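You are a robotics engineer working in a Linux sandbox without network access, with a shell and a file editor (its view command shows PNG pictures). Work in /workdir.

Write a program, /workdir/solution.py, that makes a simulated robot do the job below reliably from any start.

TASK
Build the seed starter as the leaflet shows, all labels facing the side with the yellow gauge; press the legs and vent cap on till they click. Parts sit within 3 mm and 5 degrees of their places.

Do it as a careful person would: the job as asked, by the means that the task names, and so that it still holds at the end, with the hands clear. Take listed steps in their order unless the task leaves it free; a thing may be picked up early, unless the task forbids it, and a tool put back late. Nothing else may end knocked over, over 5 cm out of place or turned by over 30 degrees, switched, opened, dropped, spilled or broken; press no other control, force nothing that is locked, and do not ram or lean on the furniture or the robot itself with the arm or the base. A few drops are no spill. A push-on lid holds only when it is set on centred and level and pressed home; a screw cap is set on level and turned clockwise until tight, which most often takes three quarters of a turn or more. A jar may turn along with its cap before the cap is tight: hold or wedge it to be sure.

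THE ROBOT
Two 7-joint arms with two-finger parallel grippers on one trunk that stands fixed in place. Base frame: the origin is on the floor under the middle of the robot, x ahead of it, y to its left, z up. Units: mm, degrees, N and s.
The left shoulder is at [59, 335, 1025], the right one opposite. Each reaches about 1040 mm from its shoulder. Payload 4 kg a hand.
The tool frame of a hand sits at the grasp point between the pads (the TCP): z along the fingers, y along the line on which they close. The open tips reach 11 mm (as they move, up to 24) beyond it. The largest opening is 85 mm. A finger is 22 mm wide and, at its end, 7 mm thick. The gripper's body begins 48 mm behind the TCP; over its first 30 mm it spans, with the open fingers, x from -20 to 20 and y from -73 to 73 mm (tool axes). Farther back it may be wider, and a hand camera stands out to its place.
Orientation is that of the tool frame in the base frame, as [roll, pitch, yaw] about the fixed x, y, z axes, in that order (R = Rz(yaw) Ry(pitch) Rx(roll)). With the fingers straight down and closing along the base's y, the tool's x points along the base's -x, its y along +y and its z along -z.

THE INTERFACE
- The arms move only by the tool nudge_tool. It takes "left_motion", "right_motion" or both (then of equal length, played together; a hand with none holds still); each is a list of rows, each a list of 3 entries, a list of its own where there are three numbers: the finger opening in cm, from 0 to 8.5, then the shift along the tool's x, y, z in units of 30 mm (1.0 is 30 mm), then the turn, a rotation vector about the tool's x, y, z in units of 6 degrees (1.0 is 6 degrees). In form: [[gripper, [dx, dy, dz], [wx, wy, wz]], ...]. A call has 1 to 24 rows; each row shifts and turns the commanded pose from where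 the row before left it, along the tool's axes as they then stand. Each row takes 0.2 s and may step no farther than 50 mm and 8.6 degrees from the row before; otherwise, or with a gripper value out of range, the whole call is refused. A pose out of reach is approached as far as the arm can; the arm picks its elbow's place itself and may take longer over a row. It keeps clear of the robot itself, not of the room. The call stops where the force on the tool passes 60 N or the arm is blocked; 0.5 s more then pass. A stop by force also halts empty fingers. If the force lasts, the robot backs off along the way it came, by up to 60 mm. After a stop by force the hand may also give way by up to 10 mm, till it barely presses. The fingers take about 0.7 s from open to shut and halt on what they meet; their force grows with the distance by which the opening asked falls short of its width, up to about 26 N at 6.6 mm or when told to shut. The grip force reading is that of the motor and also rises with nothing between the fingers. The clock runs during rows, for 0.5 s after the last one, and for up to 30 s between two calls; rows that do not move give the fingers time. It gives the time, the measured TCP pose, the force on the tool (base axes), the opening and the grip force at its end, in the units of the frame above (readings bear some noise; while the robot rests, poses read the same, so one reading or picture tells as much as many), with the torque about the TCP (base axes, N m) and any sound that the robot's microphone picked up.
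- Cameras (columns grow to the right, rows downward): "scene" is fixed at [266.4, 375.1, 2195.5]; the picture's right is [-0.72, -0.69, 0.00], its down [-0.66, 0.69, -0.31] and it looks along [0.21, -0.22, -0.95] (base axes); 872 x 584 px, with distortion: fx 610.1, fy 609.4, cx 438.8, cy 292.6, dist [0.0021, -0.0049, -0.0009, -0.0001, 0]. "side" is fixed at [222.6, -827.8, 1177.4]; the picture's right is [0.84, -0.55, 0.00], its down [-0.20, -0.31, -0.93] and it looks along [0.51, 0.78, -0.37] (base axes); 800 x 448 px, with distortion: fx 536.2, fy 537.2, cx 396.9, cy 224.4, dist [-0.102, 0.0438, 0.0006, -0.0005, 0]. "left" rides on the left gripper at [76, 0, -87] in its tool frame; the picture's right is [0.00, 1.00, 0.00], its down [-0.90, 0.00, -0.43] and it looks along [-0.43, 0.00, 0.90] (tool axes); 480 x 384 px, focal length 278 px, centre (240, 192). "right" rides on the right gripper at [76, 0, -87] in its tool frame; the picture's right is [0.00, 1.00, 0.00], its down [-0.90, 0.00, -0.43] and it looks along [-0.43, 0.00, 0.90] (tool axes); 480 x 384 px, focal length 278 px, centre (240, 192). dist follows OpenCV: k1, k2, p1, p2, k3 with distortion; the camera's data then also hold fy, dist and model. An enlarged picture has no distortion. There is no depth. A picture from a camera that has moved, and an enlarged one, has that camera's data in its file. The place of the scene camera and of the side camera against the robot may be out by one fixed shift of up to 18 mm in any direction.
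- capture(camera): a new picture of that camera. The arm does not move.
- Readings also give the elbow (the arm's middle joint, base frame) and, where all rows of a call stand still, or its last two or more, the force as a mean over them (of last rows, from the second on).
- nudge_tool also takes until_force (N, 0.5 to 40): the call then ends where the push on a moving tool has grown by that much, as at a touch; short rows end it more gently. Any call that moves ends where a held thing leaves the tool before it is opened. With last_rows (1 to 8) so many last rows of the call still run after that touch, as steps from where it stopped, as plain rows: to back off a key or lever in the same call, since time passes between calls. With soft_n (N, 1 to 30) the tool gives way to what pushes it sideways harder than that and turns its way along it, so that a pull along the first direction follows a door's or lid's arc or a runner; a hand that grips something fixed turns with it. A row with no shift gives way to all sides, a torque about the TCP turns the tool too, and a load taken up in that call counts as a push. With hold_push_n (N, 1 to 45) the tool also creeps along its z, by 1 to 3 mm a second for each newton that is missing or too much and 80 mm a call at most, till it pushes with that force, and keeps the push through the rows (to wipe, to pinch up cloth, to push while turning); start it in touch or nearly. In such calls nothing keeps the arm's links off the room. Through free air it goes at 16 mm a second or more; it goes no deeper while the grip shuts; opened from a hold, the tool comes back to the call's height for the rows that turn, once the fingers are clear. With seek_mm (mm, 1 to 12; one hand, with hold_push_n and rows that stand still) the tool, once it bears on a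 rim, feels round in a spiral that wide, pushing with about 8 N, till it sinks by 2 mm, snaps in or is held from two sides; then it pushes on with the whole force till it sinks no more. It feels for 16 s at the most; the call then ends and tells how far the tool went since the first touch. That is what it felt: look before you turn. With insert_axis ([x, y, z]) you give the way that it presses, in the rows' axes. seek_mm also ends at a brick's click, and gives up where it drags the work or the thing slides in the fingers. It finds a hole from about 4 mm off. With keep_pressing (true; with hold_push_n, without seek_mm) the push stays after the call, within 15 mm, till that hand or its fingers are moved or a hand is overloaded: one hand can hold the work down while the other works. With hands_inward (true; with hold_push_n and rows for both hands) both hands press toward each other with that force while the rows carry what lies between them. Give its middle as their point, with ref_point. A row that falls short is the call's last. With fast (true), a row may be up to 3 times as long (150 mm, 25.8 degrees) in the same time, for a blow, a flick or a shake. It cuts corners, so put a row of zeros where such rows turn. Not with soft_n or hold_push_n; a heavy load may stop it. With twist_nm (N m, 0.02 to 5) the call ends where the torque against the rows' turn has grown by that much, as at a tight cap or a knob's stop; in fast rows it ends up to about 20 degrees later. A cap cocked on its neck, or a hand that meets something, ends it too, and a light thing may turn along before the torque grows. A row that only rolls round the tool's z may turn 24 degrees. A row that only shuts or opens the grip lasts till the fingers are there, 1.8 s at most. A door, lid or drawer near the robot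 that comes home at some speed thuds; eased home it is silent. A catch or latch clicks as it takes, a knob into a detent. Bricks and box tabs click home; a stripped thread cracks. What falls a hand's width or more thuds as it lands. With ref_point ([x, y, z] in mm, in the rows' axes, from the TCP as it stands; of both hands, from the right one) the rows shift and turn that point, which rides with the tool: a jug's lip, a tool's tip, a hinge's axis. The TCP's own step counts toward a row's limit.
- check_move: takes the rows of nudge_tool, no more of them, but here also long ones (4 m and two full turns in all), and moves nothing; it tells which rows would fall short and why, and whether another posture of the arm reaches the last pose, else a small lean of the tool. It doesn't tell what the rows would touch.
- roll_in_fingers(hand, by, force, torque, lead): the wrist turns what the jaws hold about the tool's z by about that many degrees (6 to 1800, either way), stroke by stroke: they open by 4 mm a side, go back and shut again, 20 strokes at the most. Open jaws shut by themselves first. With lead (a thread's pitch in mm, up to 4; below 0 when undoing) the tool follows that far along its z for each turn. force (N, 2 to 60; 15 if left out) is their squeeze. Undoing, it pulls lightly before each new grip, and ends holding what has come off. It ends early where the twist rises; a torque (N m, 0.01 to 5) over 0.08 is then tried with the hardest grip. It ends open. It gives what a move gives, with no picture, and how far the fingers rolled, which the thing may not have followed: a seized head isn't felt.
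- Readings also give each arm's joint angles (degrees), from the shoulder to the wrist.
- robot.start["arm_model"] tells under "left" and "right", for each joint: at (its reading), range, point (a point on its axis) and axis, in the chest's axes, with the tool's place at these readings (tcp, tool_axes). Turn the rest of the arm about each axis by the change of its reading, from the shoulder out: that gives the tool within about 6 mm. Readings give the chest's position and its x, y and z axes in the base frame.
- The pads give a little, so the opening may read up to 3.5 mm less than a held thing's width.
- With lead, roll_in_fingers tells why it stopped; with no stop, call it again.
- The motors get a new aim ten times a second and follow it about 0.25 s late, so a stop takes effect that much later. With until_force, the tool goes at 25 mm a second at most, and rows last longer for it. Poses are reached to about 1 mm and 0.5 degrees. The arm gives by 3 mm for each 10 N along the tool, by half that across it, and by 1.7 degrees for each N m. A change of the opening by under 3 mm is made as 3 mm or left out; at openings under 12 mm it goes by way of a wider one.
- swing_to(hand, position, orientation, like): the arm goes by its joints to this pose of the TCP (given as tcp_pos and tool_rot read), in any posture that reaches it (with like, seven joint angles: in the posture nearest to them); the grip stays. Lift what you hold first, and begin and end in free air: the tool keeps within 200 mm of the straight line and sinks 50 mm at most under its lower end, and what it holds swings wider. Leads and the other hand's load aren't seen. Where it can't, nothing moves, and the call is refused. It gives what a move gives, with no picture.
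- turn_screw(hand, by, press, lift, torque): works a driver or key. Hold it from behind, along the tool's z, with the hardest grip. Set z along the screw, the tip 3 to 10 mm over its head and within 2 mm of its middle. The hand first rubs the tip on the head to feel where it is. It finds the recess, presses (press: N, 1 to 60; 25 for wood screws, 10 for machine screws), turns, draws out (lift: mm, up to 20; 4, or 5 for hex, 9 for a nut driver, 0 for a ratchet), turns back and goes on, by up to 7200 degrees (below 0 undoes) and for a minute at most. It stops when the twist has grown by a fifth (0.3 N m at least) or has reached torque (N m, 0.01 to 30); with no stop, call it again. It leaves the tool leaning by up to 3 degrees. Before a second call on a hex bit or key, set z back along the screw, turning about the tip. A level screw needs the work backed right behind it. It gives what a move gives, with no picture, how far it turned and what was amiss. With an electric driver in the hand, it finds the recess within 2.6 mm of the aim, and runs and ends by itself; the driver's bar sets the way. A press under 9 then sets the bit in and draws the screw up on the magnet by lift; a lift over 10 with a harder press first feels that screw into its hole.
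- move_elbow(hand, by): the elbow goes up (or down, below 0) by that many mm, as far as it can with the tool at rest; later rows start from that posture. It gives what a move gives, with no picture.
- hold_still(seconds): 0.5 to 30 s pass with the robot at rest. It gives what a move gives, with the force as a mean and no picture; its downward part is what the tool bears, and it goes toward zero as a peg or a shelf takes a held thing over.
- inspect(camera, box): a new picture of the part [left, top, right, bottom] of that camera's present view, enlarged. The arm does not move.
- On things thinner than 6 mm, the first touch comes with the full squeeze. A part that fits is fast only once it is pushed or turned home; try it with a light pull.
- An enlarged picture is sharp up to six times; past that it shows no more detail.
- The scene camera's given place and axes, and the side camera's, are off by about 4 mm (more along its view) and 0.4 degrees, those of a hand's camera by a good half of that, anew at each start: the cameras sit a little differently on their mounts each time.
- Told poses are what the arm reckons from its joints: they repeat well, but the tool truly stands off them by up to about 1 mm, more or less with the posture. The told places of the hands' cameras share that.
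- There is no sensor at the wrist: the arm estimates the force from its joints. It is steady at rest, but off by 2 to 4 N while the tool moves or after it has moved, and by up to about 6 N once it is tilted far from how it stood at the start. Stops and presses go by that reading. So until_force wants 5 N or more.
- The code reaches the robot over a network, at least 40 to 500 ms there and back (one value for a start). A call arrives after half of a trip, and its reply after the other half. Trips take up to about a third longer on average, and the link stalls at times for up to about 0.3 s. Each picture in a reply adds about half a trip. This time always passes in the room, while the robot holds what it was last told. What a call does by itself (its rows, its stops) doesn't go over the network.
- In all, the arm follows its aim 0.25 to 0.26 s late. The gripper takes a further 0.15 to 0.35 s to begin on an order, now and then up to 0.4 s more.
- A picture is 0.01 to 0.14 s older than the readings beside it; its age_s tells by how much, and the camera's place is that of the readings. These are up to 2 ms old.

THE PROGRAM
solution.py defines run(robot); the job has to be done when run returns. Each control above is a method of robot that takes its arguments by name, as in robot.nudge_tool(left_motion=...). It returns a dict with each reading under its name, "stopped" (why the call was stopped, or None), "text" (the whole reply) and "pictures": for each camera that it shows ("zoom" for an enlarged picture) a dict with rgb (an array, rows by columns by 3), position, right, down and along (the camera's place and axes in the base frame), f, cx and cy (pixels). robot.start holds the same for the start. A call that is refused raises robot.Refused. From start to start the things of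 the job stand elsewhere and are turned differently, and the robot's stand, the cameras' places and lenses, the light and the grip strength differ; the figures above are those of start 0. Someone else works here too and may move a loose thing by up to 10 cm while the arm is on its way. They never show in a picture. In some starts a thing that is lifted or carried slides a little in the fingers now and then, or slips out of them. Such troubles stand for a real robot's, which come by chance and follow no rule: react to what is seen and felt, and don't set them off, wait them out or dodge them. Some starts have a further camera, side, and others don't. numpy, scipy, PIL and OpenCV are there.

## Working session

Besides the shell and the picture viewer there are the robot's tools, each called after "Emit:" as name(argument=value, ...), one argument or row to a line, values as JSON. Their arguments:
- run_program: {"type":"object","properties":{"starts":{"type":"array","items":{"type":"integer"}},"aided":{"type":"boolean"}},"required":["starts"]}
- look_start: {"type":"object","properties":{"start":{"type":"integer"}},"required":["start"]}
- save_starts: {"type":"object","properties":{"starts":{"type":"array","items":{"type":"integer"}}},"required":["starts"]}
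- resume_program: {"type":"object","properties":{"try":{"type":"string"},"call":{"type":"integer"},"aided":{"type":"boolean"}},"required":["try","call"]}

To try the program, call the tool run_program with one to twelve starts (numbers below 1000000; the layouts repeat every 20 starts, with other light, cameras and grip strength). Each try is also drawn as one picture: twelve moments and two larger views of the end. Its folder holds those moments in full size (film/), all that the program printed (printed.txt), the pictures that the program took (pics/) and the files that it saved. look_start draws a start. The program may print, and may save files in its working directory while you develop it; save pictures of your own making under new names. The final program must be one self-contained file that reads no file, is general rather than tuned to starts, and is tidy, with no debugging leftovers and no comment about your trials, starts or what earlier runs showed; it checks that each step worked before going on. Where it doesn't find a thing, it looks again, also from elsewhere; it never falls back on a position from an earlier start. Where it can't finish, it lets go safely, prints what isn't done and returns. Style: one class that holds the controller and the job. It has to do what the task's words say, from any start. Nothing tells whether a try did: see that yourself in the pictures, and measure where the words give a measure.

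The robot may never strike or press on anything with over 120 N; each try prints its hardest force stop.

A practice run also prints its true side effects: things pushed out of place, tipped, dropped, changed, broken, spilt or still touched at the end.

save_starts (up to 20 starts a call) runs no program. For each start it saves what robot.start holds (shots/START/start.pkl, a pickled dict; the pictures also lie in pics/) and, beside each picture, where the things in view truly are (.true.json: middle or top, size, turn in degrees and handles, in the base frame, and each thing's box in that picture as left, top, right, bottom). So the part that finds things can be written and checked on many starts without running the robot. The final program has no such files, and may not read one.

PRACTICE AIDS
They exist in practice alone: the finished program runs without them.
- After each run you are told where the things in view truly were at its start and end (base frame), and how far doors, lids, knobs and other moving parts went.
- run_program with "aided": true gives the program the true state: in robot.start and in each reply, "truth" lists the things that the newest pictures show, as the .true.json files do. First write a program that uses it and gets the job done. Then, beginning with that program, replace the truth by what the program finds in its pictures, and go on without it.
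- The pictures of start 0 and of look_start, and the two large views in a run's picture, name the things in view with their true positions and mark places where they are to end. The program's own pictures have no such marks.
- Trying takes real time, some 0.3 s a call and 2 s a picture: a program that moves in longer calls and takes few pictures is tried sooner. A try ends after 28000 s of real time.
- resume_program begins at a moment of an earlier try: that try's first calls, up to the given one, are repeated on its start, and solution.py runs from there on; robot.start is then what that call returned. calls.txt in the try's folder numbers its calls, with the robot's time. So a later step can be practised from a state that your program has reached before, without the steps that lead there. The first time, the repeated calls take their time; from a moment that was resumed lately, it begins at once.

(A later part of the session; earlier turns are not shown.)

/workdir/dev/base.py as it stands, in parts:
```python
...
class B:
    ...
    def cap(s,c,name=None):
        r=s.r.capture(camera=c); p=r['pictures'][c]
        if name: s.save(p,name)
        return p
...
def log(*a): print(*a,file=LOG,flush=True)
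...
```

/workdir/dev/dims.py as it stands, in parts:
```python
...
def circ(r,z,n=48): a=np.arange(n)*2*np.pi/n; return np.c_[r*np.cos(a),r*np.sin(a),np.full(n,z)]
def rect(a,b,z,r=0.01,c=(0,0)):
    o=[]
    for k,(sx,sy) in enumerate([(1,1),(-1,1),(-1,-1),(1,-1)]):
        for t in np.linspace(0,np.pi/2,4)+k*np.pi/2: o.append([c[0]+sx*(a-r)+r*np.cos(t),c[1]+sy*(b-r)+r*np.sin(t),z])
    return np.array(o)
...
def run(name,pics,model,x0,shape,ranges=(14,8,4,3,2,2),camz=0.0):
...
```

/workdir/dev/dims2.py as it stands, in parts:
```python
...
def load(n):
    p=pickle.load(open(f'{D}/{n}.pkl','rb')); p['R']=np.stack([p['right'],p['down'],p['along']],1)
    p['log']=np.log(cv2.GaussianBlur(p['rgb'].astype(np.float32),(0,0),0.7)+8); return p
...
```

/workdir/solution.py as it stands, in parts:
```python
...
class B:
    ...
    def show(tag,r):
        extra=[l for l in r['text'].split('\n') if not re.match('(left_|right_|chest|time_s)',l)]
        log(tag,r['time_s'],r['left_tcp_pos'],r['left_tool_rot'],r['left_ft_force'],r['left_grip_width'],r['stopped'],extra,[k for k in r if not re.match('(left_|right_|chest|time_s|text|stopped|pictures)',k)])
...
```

View /workdir/pics/a.png

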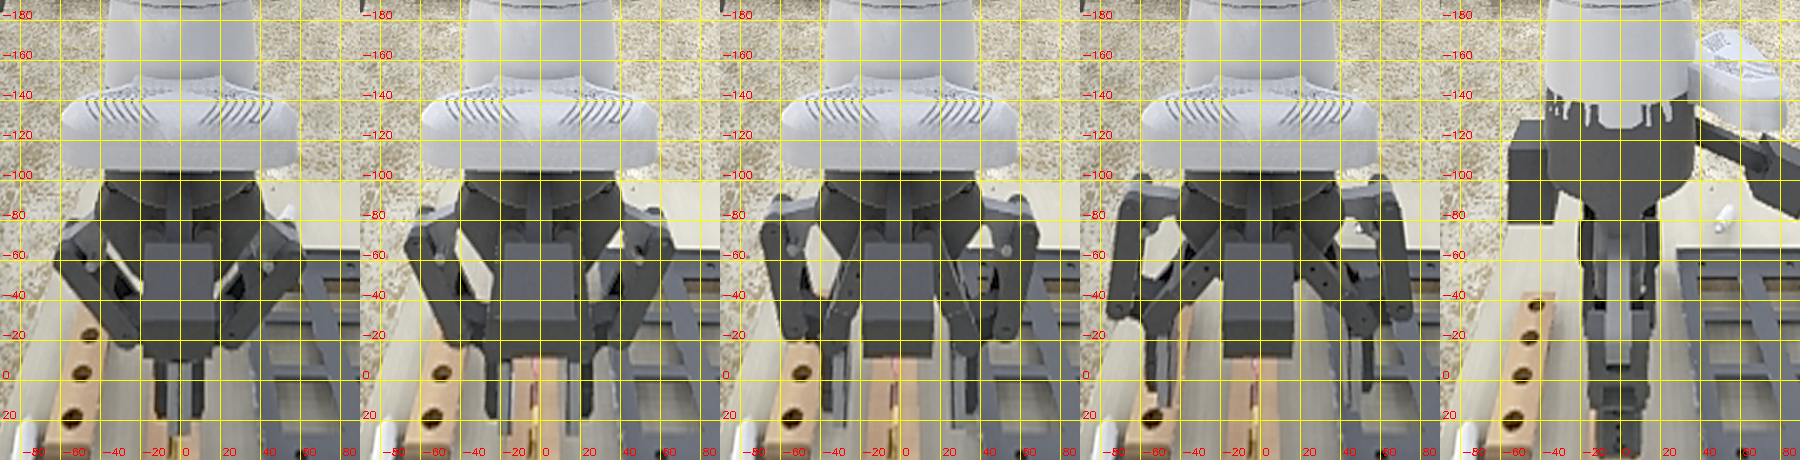

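```bash
cd /workdir && cat > src/10_head.py <<'EOF'
"""Builds the seed starter of the leaflet: legs, deck, pots, labels, dome and vent cap.

Lengths are in mm and angles in degrees.  A pose is a 4 x 4 matrix in the robot's base frame.
Every part has its origin in the middle of its foot, z up and its long side along y, so that all
seats share the orientation of the tray, whose gauge lies towards -x.
"""
from itertools import product
from types import SimpleNamespace as Record

import cv2
import numpy as np
from scipy.optimize import least_squares
from scipy.spatial.transform import Rotation

# ---------------------------------------------------------------------------------- geometry


def pose_at(position=(0, 0, 0), turn=(0, 0, 0)):
    """Pose from a position and a rotation vector."""
    pose = np.eye(4)
    pose[:3, :3] = Rotation.from_rotvec(np.asarray(turn, float), degrees=True).as_matrix()
    pose[:3, 3] = position
    return pose


def upright(position, yaw=0.0):
    return pose_at(position, (0, 0, yaw))


def lying(middle, yaw, length):
    """Pose of a part that lies with its z axis along `yaw` and its x axis down."""
    return upright(middle, yaw) @ pose_at(turn=(0, 90, 0)) @ pose_at((0, 0, -length / 2))


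def tool_pose(position, heading, lean=0.0):
    """Fingers down with the camera towards `heading`; the tips swing that way by `lean`."""
    return upright(position, heading) @ pose_at(turn=(0, -lean, 0)) @ pose_at(turn=(180, 0, 0))


def shifted(pose, shift):
    moved = pose.copy()
    moved[:3, 3] += shift
    return moved


def raised(pose, height):
    return shifted(pose, (0, 0, height))


def inverse(pose):
    return np.linalg.inv(pose)


def carried(pose, points):
    return np.asarray(points, float) @ pose[:3, :3].T + pose[:3, 3]


def turn_of(pose):
    return Rotation.from_matrix(pose[:3, :3]).as_rotvec(degrees=True)


def azimuth(vector):
    return np.degrees(np.arctan2(vector[..., 1], vector[..., 0]))


def tilt_of(pose):
    return np.degrees(np.arccos(np.clip(pose[2, 2], -1, 1)))


def wrapped(angle):
    return (angle + 180) % 360 - 180


def ring(radius, z, centre=(0, 0)):
    angle = np.linspace(0, 2 * np.pi, 36, endpoint=False)
    return np.c_[centre[0] + radius * np.cos(angle), centre[1] + radius * np.sin(angle),
                 np.full(36, float(z))]


def oblong(half_x, half_y, z, corner=0.1, centre=(0, 0)):
    angle = np.radians(np.add.outer([0, 90, 180, 270], [0, 30, 60, 90]))
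    x = np.c_[[1, -1, -1, 1]] * (half_x - corner) + corner * np.cos(angle)
    y = np.c_[[1, 1, -1, -1]] * (half_y - corner) + corner * np.sin(angle)
    return np.c_[centre[0] + x.ravel(), centre[1] + y.ravel(), np.full(16, float(z))]


def box(half_x, half_y, bottom, top, centre=(0, 0)):
    return [centre[0] - half_x, centre[1] - half_y, bottom,
            centre[0] + half_x, centre[1] + half_y, top]


def walls(half_x, half_y, thickness, bottom, top):
    half = thickness / 2
    return ([box(half, half_y, bottom, top, (side * (half_x - half), 0)) for side in (-1, 1)]
            + [box(half_x, half, bottom, top, (0, side * (half_y - half))) for side in (-1, 1)])


def skin(boxes, spacing):
    """Points on the faces of boxes."""
    points = []
    for low, high in np.reshape(boxes, (-1, 2, 3)):
        counts = np.ceil((high - low) / spacing).astype(int) + 1
        grid = np.stack(np.meshgrid(*map(np.linspace, low, high, counts)), -1).reshape(-1, 3)
        points.append(grid[((grid == low) | (grid == high)).any(1)])
    return np.vstack(points)


EOF
cat > dev/colors.py <<'EOF'
import pickle,numpy as np,cv2,json
np.set_printoptions(suppress=True,precision=2,linewidth=200)
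def proj(p,P):
    d=np.asarray(P,float)-p['position']; z=d@p['along']
    return np.array([p['cx']-.5+p['f']*(d@p['right'])/z,p['cy']-.5+p['f']*(d@p['down'])/z])
# feature pictures for four layouts
rows=[]
for s in (0,4,13,16):
    y,x=np.meshgrid(np.arange(750,-620,-2.2),np.arange(1050,330,-2.2)); P=np.dstack([x,y,np.full(x.shape,745.)]); out=None
    for n in('scene','sceneL','sceneR'):
        p=pickle.load(open(f'data/s{s}/{n}.pkl','rb')); d=P-p['position']; z=d@p['along']; H,W=p['rgb'].shape[:2]
        u=(p['cx']-.5+p['f']*(d@p['right'])/z).astype('f4'); v=(p['cy']-.5+p['f']*(d@p['down'])/z).astype('f4')
        im=cv2.remap(cv2.GaussianBlur(p['rgb'],(0,0),.7),u,v,cv2.INTER_LINEAR); ok=(u>0)&(v>0)&(u<W-1)&(v<H-1)
        out=im if out is None else np.where(ok[...,None],im,out)
    L=np.log(out+8.); L-=np.median(L[60:280,80:540].reshape(-1,3),0)
    f=lambda a,k: cv2.applyColorMap(np.clip(128+a*128/k,0,255).astype(np.uint8),cv2.COLORMAP_TURBO)
    rows.append(np.hstack([out[:,:,::-1],f(L[...,0]-L[...,1],.5),f(L[...,2]-(L[...,1]+L[...,0])/2,.25)]))
cv2.imwrite('pics/a.png',np.vstack(rows))
EOF
python dev/colors.py
```

```text
(no output)
```

View /workdir/pics/a.png

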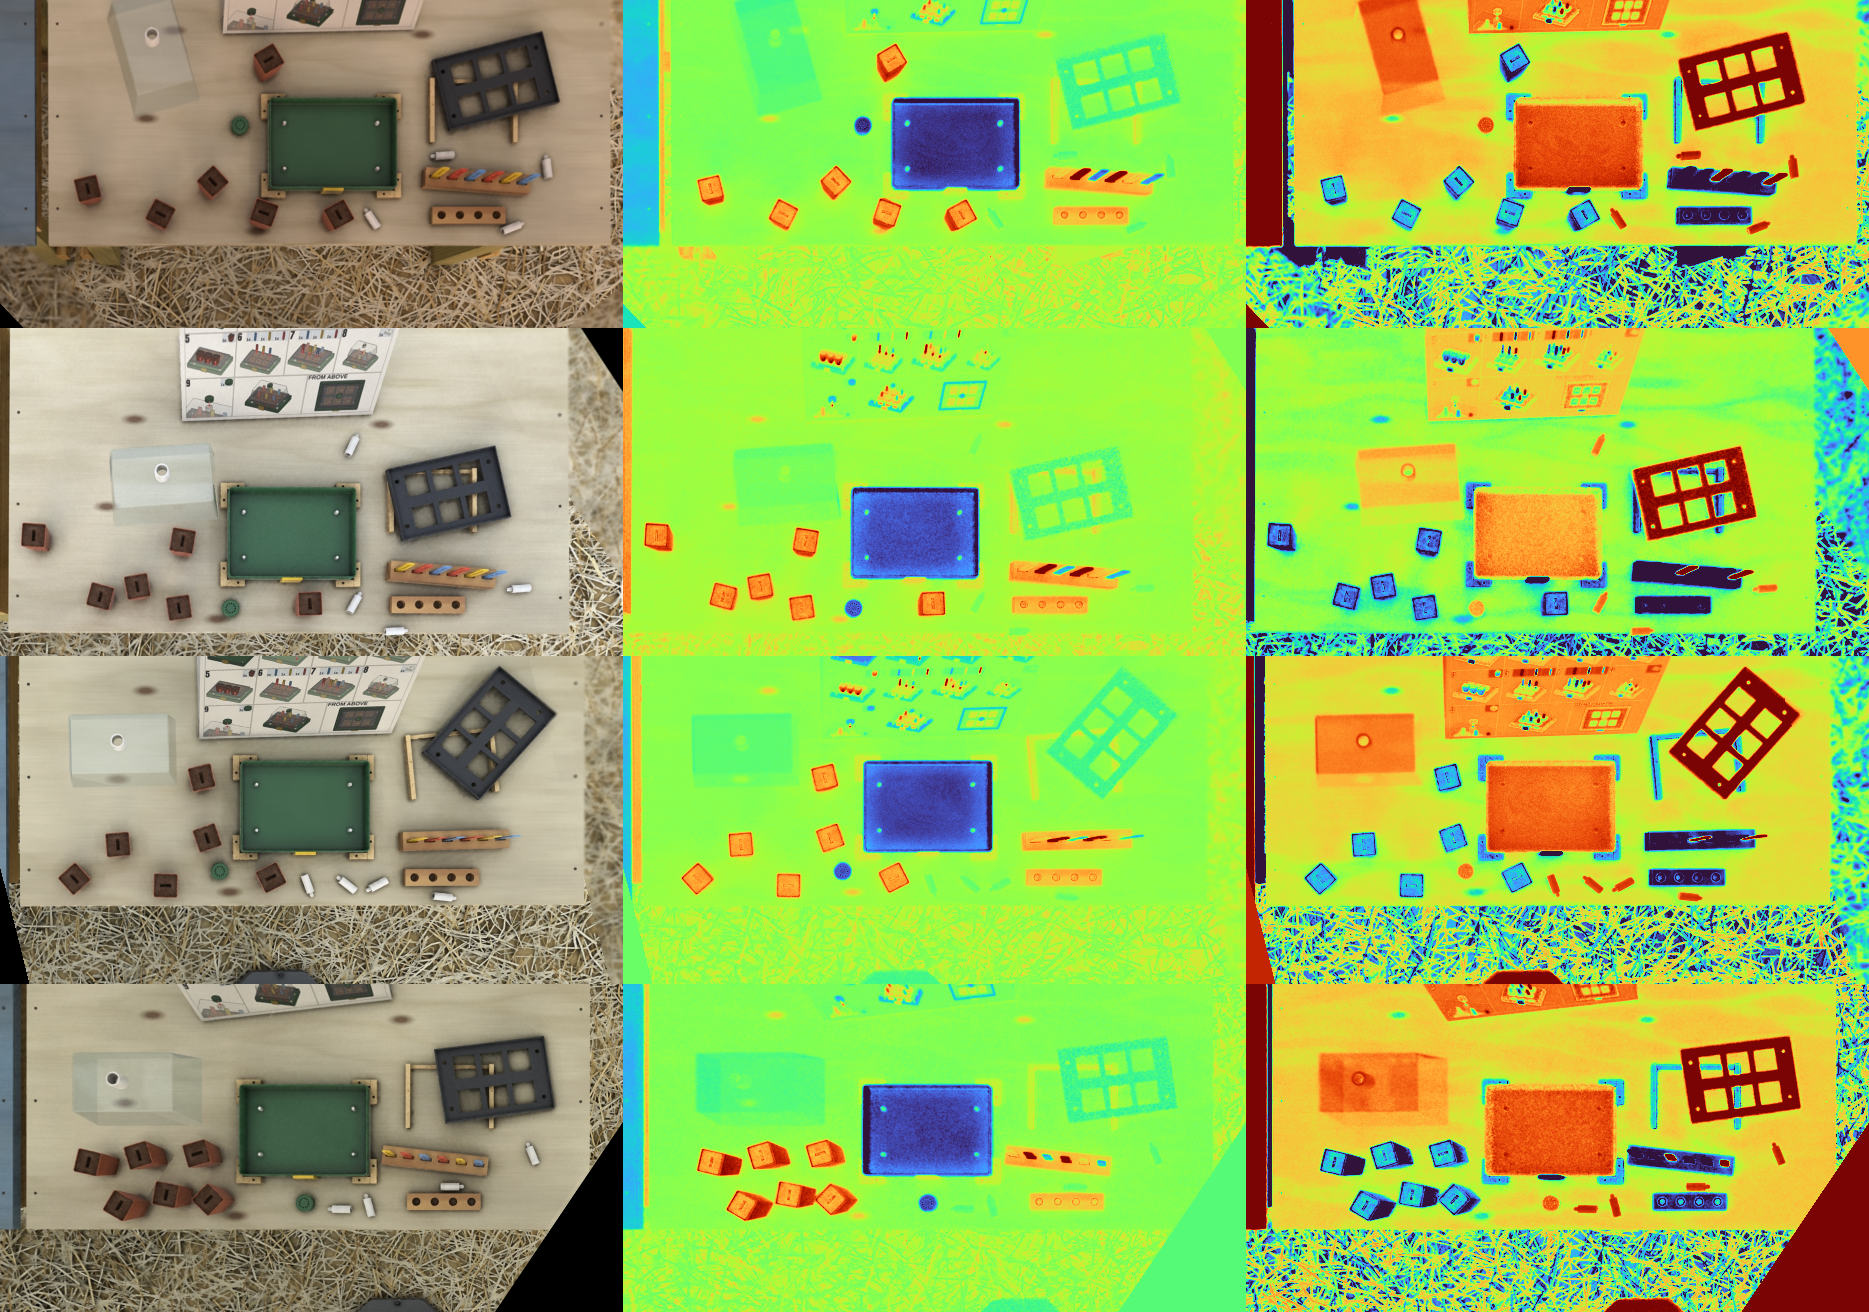

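```bash
cd /workdir && sed -n '1,/^WH=/p' dev/dims.py > dev/dimlib.py && cat > dev/dims2.py <<'EOF'
exec(open('dev/dimlib.py').read())
cat=np.vstack
BL=(-.5,-.5,1); NB=(.5,.5,-1)
def deck(s):
    g=[(cat([rect(s['a'],s['b'],0),rect(s['a'],s['b'],13)]),BL,[],[]),(rect(s['a']-2.5,s['b']-2.5,13),None,[],[])]
    for i in(-1,0,1):
        for j in(-1,1):
            n=len(g); c=(i*s['px'],j*s['py'])
            g+=[(rect(s['w'],s['w'],0,c=c),NB,[n+1],[]),(rect(s['w'],s['w'],s['p'],c=c),NB,[n],[])]
    for i in(-1,1):
        for j in(-1,1): g.append((circ(s['hr'],s['p'])+[i*102,j*50,0],NB,[],[]))
    return g
V+=run('deck',[load(f'deck{i}') for i in range(4)],deck,[692,-242,753.7,0,0,-90],dict(a=120.5,b=79.5,px=60,py=36,w=24,p=5,hr=4.7),ranges=(6,4,3,2,2))
def tray(s):
    g=[(cat([rect(s['a'],s['b'],s['h'],s['r']),rect(s['a0'],s['b0'],0,s['r'])]),(-1,1,0),[],[])]
    for i in(-1,1):
        for j in(-1,1): g.append((cat([circ(4,3),circ(4,10),circ(2.85,12)])+[i*50,j*102,0],(1,-1,0),[],[]))
    return g
V+=run('tray',[load(f'T{i}') for i in (0,1,4,5,6,7,8,9)],tray,[613.9,70.15,740,0,0,0],dict(a=97,b=135,a0=95,b0=133,h=29,r=4),ranges=(6,4,3,2,2))
cv2.imwrite('pics/a.png',np.vstack([np.hstack(V[i:i+4]) for i in(0,4,8)]))
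EOF
python dev/dims2.py
```

```text
deck {'a': 119.19, 'b': 78.51, 'px': 60.11, 'py': 36.41, 'w': 24.46, 'p': 5.6, 'hr': 3.9} [ 690.87 -240.56  752.82   -0.03    0.03  -90.  ] shift [ 2. -2. -1.  2. -3. -4.  0. -2.] med 0.46
tray {'a': 96.77, 'b': 136.76, 'a0': 95.0, 'b0': 133.0, 'h': 27.92, 'r': 8.42} [614.22  69.98 740.66   0.01   0.14   0.05] shift [-1. -0. -1. -1. -2. -1. -2. -1. -1. -1. -1. -1. -1. -1. -2. -1.] med 0.35
```

View /workdir/pics/a.png

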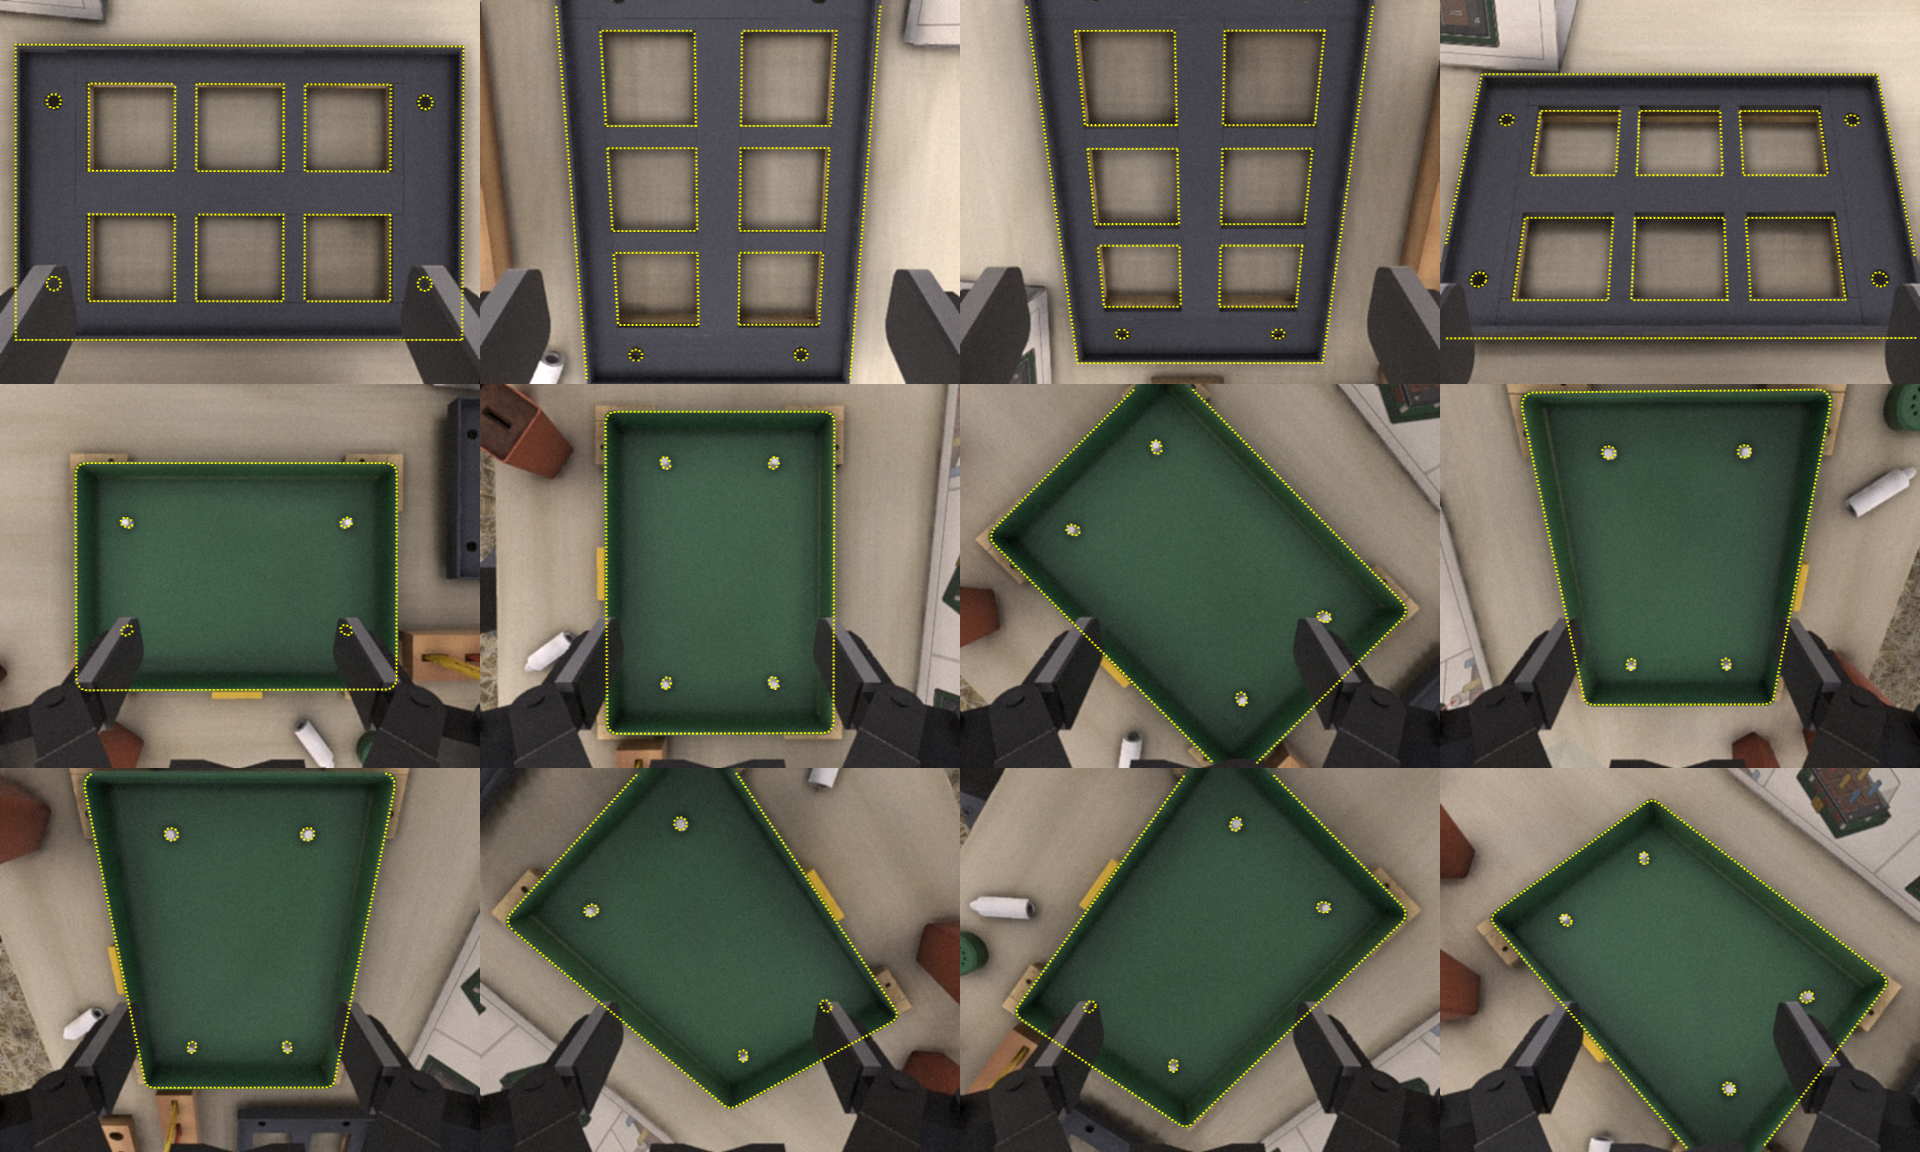

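```bash
cd /workdir && cat > src/20_parts.py <<'EOF'
# ----------------------------------------------------------------------------------- the kit

# Weights on the logarithms of red, green and blue that rise by 1 or more on entering a thing.
BLUISH = (-5, -5, 10)
WHITISH = (-3.5, -3.5, 10)
GREENISH = (-5, 5, 0)
REDDISH = (5, -5, 0)
YELLOWISH = (0, 5, -5)
GLASSY = (-20, 0, 20)
SLATY = (0, -7, 7)
LIGHT = (1.5, 1.5, 1.5)
DARK = (-1.5, -1.5, -1.5)

PEG_PLACES = list(product((50, -50), (-102, 102)))
POT_PLACES = list(product((36, -36), (60, 0, -60)))     # the back row, then the front row
LABEL_ORDER = ("red label", "yellow label", "blue label")
RACK_PLACES = (-95, -57, -19, 19, 57, 95)
TRAY_FLOOR, DECK_LEVEL, DECK_PLATE, RACK_FLOOR = 3.0, 43.0, 5.0, 6.0
SLOT_FLOOR, CHIMNEY_TOP = 25.0, 109.0


def edge(rings, tints, within=(), beyond=(), facing=0):
    """A convex piece whose outline shows, inside and outside those of its sister pieces."""
    return Record(points=np.vstack(rings), tints=np.array(tints, np.float32).T,
                  within=within, beyond=beyond, facing=facing)


def shape(edges, boxes, turns=2):
    """`turns` is the order of the symmetry about z, 0 for a round part."""
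    boxes = np.array(boxes, float)
    return Record(edges=edges, boxes=boxes, turns=turns,
                  points=np.vstack([piece.points for piece in edges]),
                  height=boxes[:, 5].max())


def deck_edges():
    edges = [edge([oblong(79.5, 120.5, 0), oblong(79.5, 120.5, 13)], [BLUISH, SLATY])]
    through = -np.array([BLUISH, SLATY])
    for place in POT_PLACES:
        first = len(edges)
        edges += [edge([oblong(24, 24, 0, centre=place)], through, within=[first + 1]),
                  edge([oblong(24, 24, DECK_PLATE, centre=place)], through, within=[first])]
    return edges


def peg_edge(place):
    return edge([ring(4, 3, place), ring(4, 10, place), ring(2.85, 12, place)], [REDDISH])


def label_shape(tints):
    plate = [oblong(1.1, half, z) for half, z in ((6, 0), (9, 3), (9, 77), (6, 80))]
    return shape([edge(plate, tints)], [box(1.1, 9, 0, 80)])


SHAPES = {
    "tray": shape(
        [edge([oblong(97.2, 137.2, 28.5, 8), oblong(90, 130, 0, 8)], [GREENISH])]
        + [peg_edge(place) for place in PEG_PLACES],
        walls(97.2, 137.2, 4, 0, 29) + [box(93, 133, 0, TRAY_FLOOR), box(5, 22, 0, 29, (-100, 0))]
        + [box(4, 4, 0, 12, place) for place in PEG_PLACES]
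        + [box(halves[0], halves[1], 0, 12, (x * centre[0], y * centre[1]))
           for x, y in product((-1, 1), repeat=2)
           for halves, centre in (((8, 26), (102, 124)), ((26, 8), (84, 142)))]),
    "peg": shape([peg_edge((0, 0))], [box(4, 4, 0, 12)], 0),
    "leg": shape(
        [edge([ring(8, 0), ring(8, 40)], [WHITISH, REDDISH], beyond=[1]),
         edge([ring(4, 40), ring(4, 46.8), ring(2.25, 50)], [WHITISH, REDDISH], beyond=[0]),
         edge([ring(2.25, 50)], 2 * np.array([LIGHT, DARK]), within=[0], facing=1),
         edge([ring(4, 40), ring(4, 46.8)], 2 * np.array([LIGHT, DARK]), within=[0], facing=1)],
        [box(8, 8, 0, 40), box(4, 4, 40, 50)], 0),
    "deck": shape(
        deck_edges(),
        walls(79.5, 120.5, 2.5, 0, 13) + [box(12, 120, 0, DECK_PLATE)]
        + [box(9, 120, 0, DECK_PLATE, (x, 0)) for x in (-69, 69)]
        + [box(79, half, 0, DECK_PLATE, (0, side * y))
           for side in (-1, 1) for half, y in ((6, 30), (18, 102))]),
    "pot": shape(
        [edge([oblong(19.2, 19.2, 0, 3.5), oblong(25, 25, 61, 3.5)], [REDDISH]),
         edge([oblong(23.7, 23.7, 61, 2.3)], [(-3, 0, 0)], facing=1),
         edge([oblong(1.6, 9.5, 56)], [DARK], facing=1)],
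        [box(22, 22, 0, 30), box(25, 25, 30, 61)]),
    "red label": label_shape([REDDISH]),
    "yellow label": label_shape([YELLOWISH]),
    "blue label": label_shape([BLUISH]),
    "dome": shape(
        [edge([oblong(75, 116, 0), oblong(60, 102, 85)], [GLASSY], beyond=[1]),
         edge([ring(15, 85), ring(15, 107.8), ring(13.8, CHIMNEY_TOP)], [(20, -20, 0), LIGHT]),
         edge([ring(11, CHIMNEY_TOP)], [DARK], facing=1)],
        [box(75, 116, 0, 30), box(70, 111, 30, 60), box(64, 106, 60, 85),
         box(15, 15, 85, CHIMNEY_TOP)]),
    "cap": shape(
        [edge([ring(19, 0), ring(19, 14), ring(17, 16)], [GREENISH])], [box(19, 19, 0, 16)], 0),
    "rack": shape(
        [edge([oblong(18, 115, 0), oblong(18, 115, 30)], [YELLOWISH])], [box(18, 115, 0, 30)]),
    "block": shape(
        [edge([oblong(18, 80, 0), oblong(18, 80, 14)], [YELLOWISH])], [box(18, 80, 0, 14)]),
}


def sight(count, colour, heights, plan, holes=(), period=180, least=0.55):
    """How a loose thing shows from above: `colour` tests tints relative to the table's."""
    return Record(count=count, colour=colour, heights=heights, plan=plan, holes=holes,
                  period=period, least=least)


def is_green(red, blue, light):
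    return red < -0.25


def is_wood(red, blue, light):
    return (blue < -0.15) & (red > 0.07) & (light > -0.85)


SIGHTS = {
    "tray": sight(1, is_green, (0, 28), [oblong(93, 133, 0)]),
    "deck": sight(1, lambda red, blue, light: (blue > 0.1) & (light < -0.6) & (red > -0.25),
                  (16,), [oblong(79, 120, 0)], [oblong(23, 23, 0, centre=at) for at in POT_PLACES]),
    "dome": sight(1, lambda red, blue, light: (red < -0.035) & (red > -0.2) & (light > -0.5),
                  (0, 85), [oblong(63, 105, 0)]),
    "rack": sight(1, is_wood, (0, 30), [oblong(18, 115, 0)], least=0.4),
    "block": sight(1, is_wood, (0, 14), [oblong(18, 80, 0)], least=0.4),
    "pot": sight(6, lambda red, blue, light: (red > 0.12) & (light < -0.55),
                 (0, 30, 61), [oblong(21, 21, 0)], period=90),
    "cap": sight(1, is_green, (0, 16), [ring(18, 0)], period=1),
    "leg": sight(4, lambda red, blue, light: (blue > 0.05) & (abs(red) < 0.15) & (light > -0.6),
                 (8,), [oblong(8, 20, 0, centre=(0, -5)), oblong(4, 5, 0, centre=(0, 20))],
                 period=360, least=0.4),
}

# --------------------------------------------------------------------------------- the robot

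HANDS = {"left": 1, "right": -1}
UPPER_ARM, FOREARM, HAND_LENGTH = 420.8, 314.4, 309.6
CAMERA_MOUNT = pose_at((75.85, 0, -87.2), (0, -25.47, 0)) @ pose_at(turn=(0, 0, 90))
TABLE_GUESS = 740.0


def tip_reach(opening):
    """How far the finger tips stand out past the tool point."""
    return np.sqrt(57.15 ** 2 - (opening / 2 - 4.9) ** 2) - 32.3


def finger_boxes(opening):
    gap, tip = opening / 2, tip_reach(opening)
    return np.array([box(half_x, wide / 2, tip - back, tip - front, (0, side * (gap + wide / 2)))
                     for side in (-1, 1)
                     for half_x, wide, front, back in ((11, 7, 0, 7), (11, 13, 7, 37),
                                                       (18, 21, 35, 50), (18, 37, 41, 58))])


def body_boxes(opening):
    tip = tip_reach(opening)
    return np.array([box(20, 56 + opening / 4, tip - 72, tip - 56),
                     box(20, 64 + opening / 7, -102, tip - 72), box(40, 40, -230, -85),
                     box(10, 18, -130, -78, (-48, 0)), box(31, 16, -130, -80, (69, 0)),
                     box(22, 46, -175, -125, (60, 0))])


EOF
cat > src/40_vision.py <<'EOF'
    # ------------------------------------------------------------------------------- pictures

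    def unpack(self, shot, camera):
        """A picture with its camera's pose as corrected by the calibration."""
        told = np.eye(4)
        told[:3] = np.c_[shot["right"], shot["down"], shot["along"], shot["position"]]
        picture = Record(rgb=cv2.GaussianBlur(np.asarray(shot["rgb"], np.float32), (0, 0), 0.6),
                         focal=np.array([shot["f"], shot.get("fy", shot["f"])]),
                         centre=np.array([shot["cx"], shot["cy"]]) - 0.5,
                         camera=camera, told=told, tool=None, screens=[])
        if camera in HANDS:
            picture.tool = told @ inverse(CAMERA_MOUNT)
            picture.pose = told @ self.camera_error[camera]
            picture.screens = [(picture.tool, finger_boxes(self.opening(camera))),
                               (picture.tool, body_boxes(self.opening(camera))[:2])]
        else:
            picture.pose = self.camera_error[camera] @ told
        return picture

    def capture(self, camera):
        return self.unpack(self.robot.capture(camera=camera)["pictures"][camera], camera)

    def enlarge(self, camera, low, high):
        reply = self.robot.inspect(camera=camera, box=[int(round(v)) for v in (*low, *high)])
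        return self.unpack(reply["pictures"]["zoom"], camera)

    def close_up(self, hand, points, margin=6.0):
        """The hand camera's picture, enlarged to the part that shows the points."""
        view = self.view_from(hand, self.tool(hand))
        pixels, depth = self.project(view, points)
        size = np.array(view.rgb.shape[1::-1])
        pad = margin * view.focal[0] / np.median(depth)
        low, high = np.clip([pixels.min(0) - pad, pixels.max(0) + pad], 0, size)
        half = size / 2 * np.clip(((high - low) / size).max(), 1 / 6, 1)
        if half[0] > 0.45 * size[0]:
            return self.capture(hand)
        middle = np.clip((low + high) / 2, half, size - half)
        return self.enlarge(hand, middle - half, middle + half)

    def view_from(self, hand, tool):
        """The geometry of the picture that a hand would take at a pose."""
        view = Record(**vars(self.lens[hand]))
        view.tool, view.pose = tool, tool @ CAMERA_MOUNT @ self.camera_error[hand]
        view.screens = [(tool, finger_boxes(self.opening(hand))),
                        (tool, body_boxes(self.opening(hand))[:2])]
        return view

    @staticmethod
    def project(picture, points):
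        seen = (points - picture.pose[:3, 3]) @ picture.pose[:3, :3]
        depth = np.maximum(seen[..., 2], 1.0)
        return seen[..., :2] / depth[..., None] * picture.focal + picture.centre, depth

    @staticmethod
    def sample(picture, pixels):
        pixels = pixels.astype(np.float32)
        return cv2.remap(picture.rgb, pixels[..., 0], pixels[..., 1], cv2.INTER_LINEAR,
                         borderMode=cv2.BORDER_REPLICATE)

    def in_sight(self, picture, points, screens=()):
        """Which points lie in the picture and behind none of the screens' boxes."""
        pixels, _ = self.project(picture, points)
        seen = ((pixels > 3) & (pixels < np.array(picture.rgb.shape[1::-1]) - 4)).all(-1)
        for pose, boxes in list(screens) + picture.screens:
            local = inverse(pose)
            eye = carried(local, picture.pose[:3, 3])
            ray = (carried(local, points) - eye)[:, None] + 1e-9
            ends = [(boxes[:, :3] - 0.8 - eye) / ray, (boxes[:, 3:] + 0.8 - eye) / ray]
            enter, leave = np.minimum(*ends).max(-1), np.maximum(*ends).min(-1)
            seen &= ~((enter < leave) & (enter < 1) & (leave > 0)).any(1)
        return seen

    # -------------------------------------------------------------- fitting models to edges

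    def outline(self, picture, kind, pose, screens=()):
        """Visible points of a thing's outlines (own frame), their normals and their pieces."""
        edges = SHAPES[kind].edges
        pixels = [self.project(picture, carried(pose, piece.points))[0] for piece in edges]
        corners = [cv2.convexHull(each.astype(np.float32), returnPoints=False)[:, 0]
                   for each in pixels]
        eye = carried(inverse(pose), picture.pose[:3, 3])
        sides = []
        for each, index in zip(pixels, corners):
            run = each[np.roll(index, -1)] - each[index]
            length = np.linalg.norm(run, axis=1) + 1e-9
            sides.append((each[index], np.c_[run[:, 1], -run[:, 0]] / length[:, None], length))
        points, normals, pieces = [np.zeros((0, 3))], [np.zeros((0, 2))], [np.zeros(0, int)]
        for number, (piece, index) in enumerate(zip(edges, corners)):
            aloft = eye - piece.points[-1]
            if piece.facing and aloft[2] < 0.5 * np.linalg.norm(aloft):
                continue
            _, normal, length = sides[number]
            way = np.r_[0, np.cumsum(length)]
            stops = np.arange(1.0, way[-1], np.clip(way[-1] / 160, 2, 12))
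            side = np.searchsorted(way, stops) - 1
            share = ((stops - way[side]) / length[side])[:, None]
            point = ((1 - share) * piece.points[index][side]
                     + share * piece.points[np.roll(index, -1)][side])
            pixel = self.project(picture, carried(pose, point))[0]
            keep = np.ones(len(point), bool)
            for other in (*piece.within, *piece.beyond):
                start, outward, _ = sides[other]
                inside = (((pixel[:, None] - start) * outward).sum(-1) < 0).all(1)
                keep &= inside == (other in piece.within)
            points.append(point[keep])
            normals.append(normal[side][keep])
            pieces.append(np.full(keep.sum(), number))
        points, normals, pieces = np.vstack(points), np.vstack(normals), np.concatenate(pieces)
        seen = self.in_sight(picture, carried(pose, points), screens)
        return points[seen], normals[seen], pieces[seen]

    def profiles(self, picture, kind, pose, pivot, screens, reach):
        """Colours and edge strengths across the outline, and how it moves with the pose."""
        points, normals, pieces = self.outline(picture, kind, pose, screens)
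        if len(points) < 4:
            return None
        world = carried(pose, points)
        pixels, depth = self.project(picture, world)
        scale = picture.focal[0] / np.median(depth)
        half = int(np.ceil(reach * scale)) + 7
        across = np.arange(-half, half + 1.0)
        line = pixels[:, None] + normals[:, None] * across[:, None]
        along = np.c_[-normals[:, 1], normals[:, 0]][:, None]
        colours = np.mean([self.sample(picture, line + along * k) for k in (-2, -1, 0, 1, 2)], 0)
        logs = np.log(colours + 8)
        drop = np.zeros_like(logs)
        drop[:, 2:-2] = (logs[:, :-4] + logs[:, 1:-3] - logs[:, 3:-1] - logs[:, 4:]) / 2
        strength = np.zeros(drop.shape[:2])
        for number in np.unique(pieces):
            tints = SHAPES[kind].edges[number].tints
            strength[pieces == number] = (drop[pieces == number] @ tints).max(-1)
        local = carried(inverse(pivot), world)
        slopes = np.stack([
            ((self.project(picture, carried(pivot @ pose_at(step[:3], step[3:]), local))[0]
              - pixels) * normals).sum(1) for step in np.eye(6) * 0.01], 1) / 0.01
        return Record(colours=colours, strength=np.maximum(strength, 0), slopes=slopes,
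                      half=half, scale=scale, pieces=pieces)

    @staticmethod
    def edge_places(cut, window):
        """Offsets of the edges next to the outline, where inner and outer colour mix evenly."""
        across = np.arange(-cut.half, cut.half + 1)
        rows = np.arange(len(cut.strength))
        nearness = np.exp(-0.5 * (across / window) ** 2) * (abs(across) <= cut.half - 4)
        peak = (np.sqrt(cut.strength) * nearness).argmax(1)
        peak = np.clip(peak, 4, 2 * cut.half - 4)
        patch = cut.colours[rows[:, None], peak[:, None] + np.arange(-3, 4)]
        change = patch[:, 0] - patch[:, -1]
        steps = np.maximum((-np.diff(patch, axis=1) * change[:, None]).sum(-1), 0) ** 2 + 1e-6
        offsets = across[peak] + steps @ np.arange(-2.5, 3) / steps.sum(1)
        return offsets, np.clip(cut.strength[rows, peak], 0, 1)

    def fit(self, pictures, kind, guess, spread, pivot=None, screens=()):
        """The pose of a thing from its outlines, with the share of them that really show.

        `spread` tells how far the guess may be out: three shifts and three turns about the
        axes of `pivot`, which are by default the base's, through the thing's middle.
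        """
        spread = np.array(spread, float)
        if pivot is None:
            pivot = upright(carried(guess, (0, 0, SHAPES[kind].height / 2)))
        hold = inverse(pivot) @ guess
        size = np.linalg.norm(carried(hold, SHAPES[kind].points), axis=1).max()
        reach = 2 * np.hypot(spread[:3].max(), size * np.radians(spread[3:].max()))
        draws = np.random.default_rng(0).normal(size=(1500, 6))
        change, score = np.zeros(6), 0.0
        for stage, share in enumerate((1, 0.5, 0.2, 0.1, 0.05, 0, 0, 0)):
            here = pivot @ pose_at(change[:3], change[3:])
            cuts = [self.profiles(picture, kind, here @ hold, here, screens,
                                  max(reach * share, 1.5)) for picture in pictures]
            cuts = [cut for cut in cuts if cut]
            if not cuts:
                return guess, 0.0
            if stage < 3:
                trials = np.vstack([np.zeros(6), draws * spread * share])
                merit = sum(self.support(cut, trials, reach * share / 12) for cut in cuts)
                merit = merit / len(cuts) - 0.008 * (((change + trials) / spread) ** 2).sum(1)
                change = change + trials[merit.argmax()]
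                continue
            found = [self.edge_places(cut, max(reach * share, 0.5) * cut.scale + 1.5)
                     for cut in cuts]
            offsets, weights = (np.concatenate(each) for each in zip(*found))
            slopes = np.vstack([cut.slopes for cut in cuts])
            noise = np.concatenate([np.full(len(cut.slopes), 0.4 + 0.08 * cut.scale)
                                    for cut in cuts])
            step = np.zeros(6)
            for slack in (4, 2, 1, 1):
                miss = (offsets - slopes @ step) / noise
                trust = 0.25 * weights ** 2 / (1 + (miss / slack) ** 2) / noise ** 2
                step = np.linalg.solve(slopes.T * trust @ slopes + np.diag(spread ** -2.0),
                                       slopes.T * trust @ offsets - change / spread ** 2)
            change = change + step
            score = ((weights > 0.3) & (abs(miss) < 2.5)).sum() / max(len(miss), 25)
        return pivot @ pose_at(change[:3], change[3:]) @ hold, float(score)

    @staticmethod
    def support(cut, trials, blur):
        """Mean edge strength under the outline for each trial change of the pose."""
        width = 2 * int(blur * cut.scale) + 1
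        strength = cv2.dilate(np.tanh(cut.strength).astype(np.float32), np.ones((1, width)))
        strength = cv2.blur(strength, (width, 1))
        index = np.clip(np.rint(cut.slopes @ trials.T).astype(int) + cut.half, 0, 2 * cut.half)
        return np.take_along_axis(strength, index, 1).mean(0)

    # --------------------------------------------------------------------- finding loose things

    def top_view(self, pictures, area, height):
        """The pictures laid out on a level plane, at 2 mm a cell; NaN where none shows it."""
        grid = np.stack(np.meshgrid(np.arange(area[0], area[2], 2.0),
                                    np.arange(area[1], area[3], 2.0), [height]), -1)[:, :, 0]
        colours = np.full(grid.shape, np.nan, np.float32)
        for picture in pictures:
            pixels, depth = self.project(picture, grid)
            seen = ((pixels > 1) & (pixels < np.array(picture.rgb.shape[1::-1]) - 2)).all(-1)
            blur = picture.focal[0] / np.median(depth) * 0.8
            smooth = Record(rgb=cv2.GaussianBlur(picture.rgb, (0, 0), blur))
            colours[seen] = self.sample(smooth, pixels)[seen]
        return np.log(colours + 8)

    @staticmethod
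    def table_colour(logs):
        """The commonest light colour of a top view."""
        logs = logs[np.isfinite(logs[..., 0])]
        light = logs.mean(1)
        return np.median(logs[light > np.percentile(light, 70) - 0.25], axis=0)

    def spot(self, pictures, area, kinds):
        """Likely poses of things of these kinds in an area of the table, best first."""
        views = {height: self.top_view(pictures, area, self.table + height)
                 for height in {0}.union(*(SIGHTS[kind].heights for kind in kinds))}
        if np.isfinite(views[0]).sum() < 3000:
            return {kind: [] for kind in kinds}
        table = self.table_colour(views[0])
        spots = {}
        for kind in kinds:
            mask = np.ones(views[0].shape[:2], np.float32)
            for height in SIGHTS[kind].heights:
                red, green, blue = np.moveaxis(views[height] - table, -1, 0)
                mask *= SIGHTS[kind].colour(red - green, blue - (red + green) / 2,
                                            (red + green + blue) / 3)
            spots[kind] = [(area[0] + 2 * column, area[1] + 2 * row, yaw)
                           for row, column, yaw in self.matches(mask, SIGHTS[kind])]
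        return spots

    @staticmethod
    def matches(mask, look):
        """Cells and yaws at which a thing's plan fills the mask and its surroundings do not."""
        radius = max(np.linalg.norm(plan, axis=1).max() for plan in look.plan)
        half = int(radius / 2) + 6
        yaws = np.arange(0, look.period, 6 if radius > 60 else 15)
        best, best_yaw = np.full(mask.shape, -1, np.float32), np.zeros(mask.shape)
        for yaw in yaws:
            stencil = np.zeros((2 * half + 1, 2 * half + 1), np.float32)
            for plans, value in ((look.plan, 1), (look.holes, 0)):
                for plan in plans:
                    corners = (carried(upright((0, 0, 0), yaw), plan)[:, :2] / 2 + half) * 16
                    cv2.fillConvexPoly(stencil, corners.astype(np.int32), value, shift=4)
            around = (cv2.dilate(stencil, np.ones((9, 9))) - cv2.dilate(stencil, np.ones((3, 3))))
            match = cv2.filter2D(mask, -1, stencil / stencil.sum() - 0.8 * around / around.sum(),
                                 borderType=cv2.BORDER_CONSTANT)
            best_yaw[match > best] = yaw
            best = np.maximum(best, match)
        found = []
        while best.max() > look.least and len(found) < look.count + 3:
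            row, column = np.unravel_index(best.argmax(), best.shape)
            found.append((row, column, best_yaw[row, column]))
            cv2.circle(best, (int(column), int(row)), int(radius * 0.35), -1, -1)
        return found

EOF
```

```text
(no output)
```

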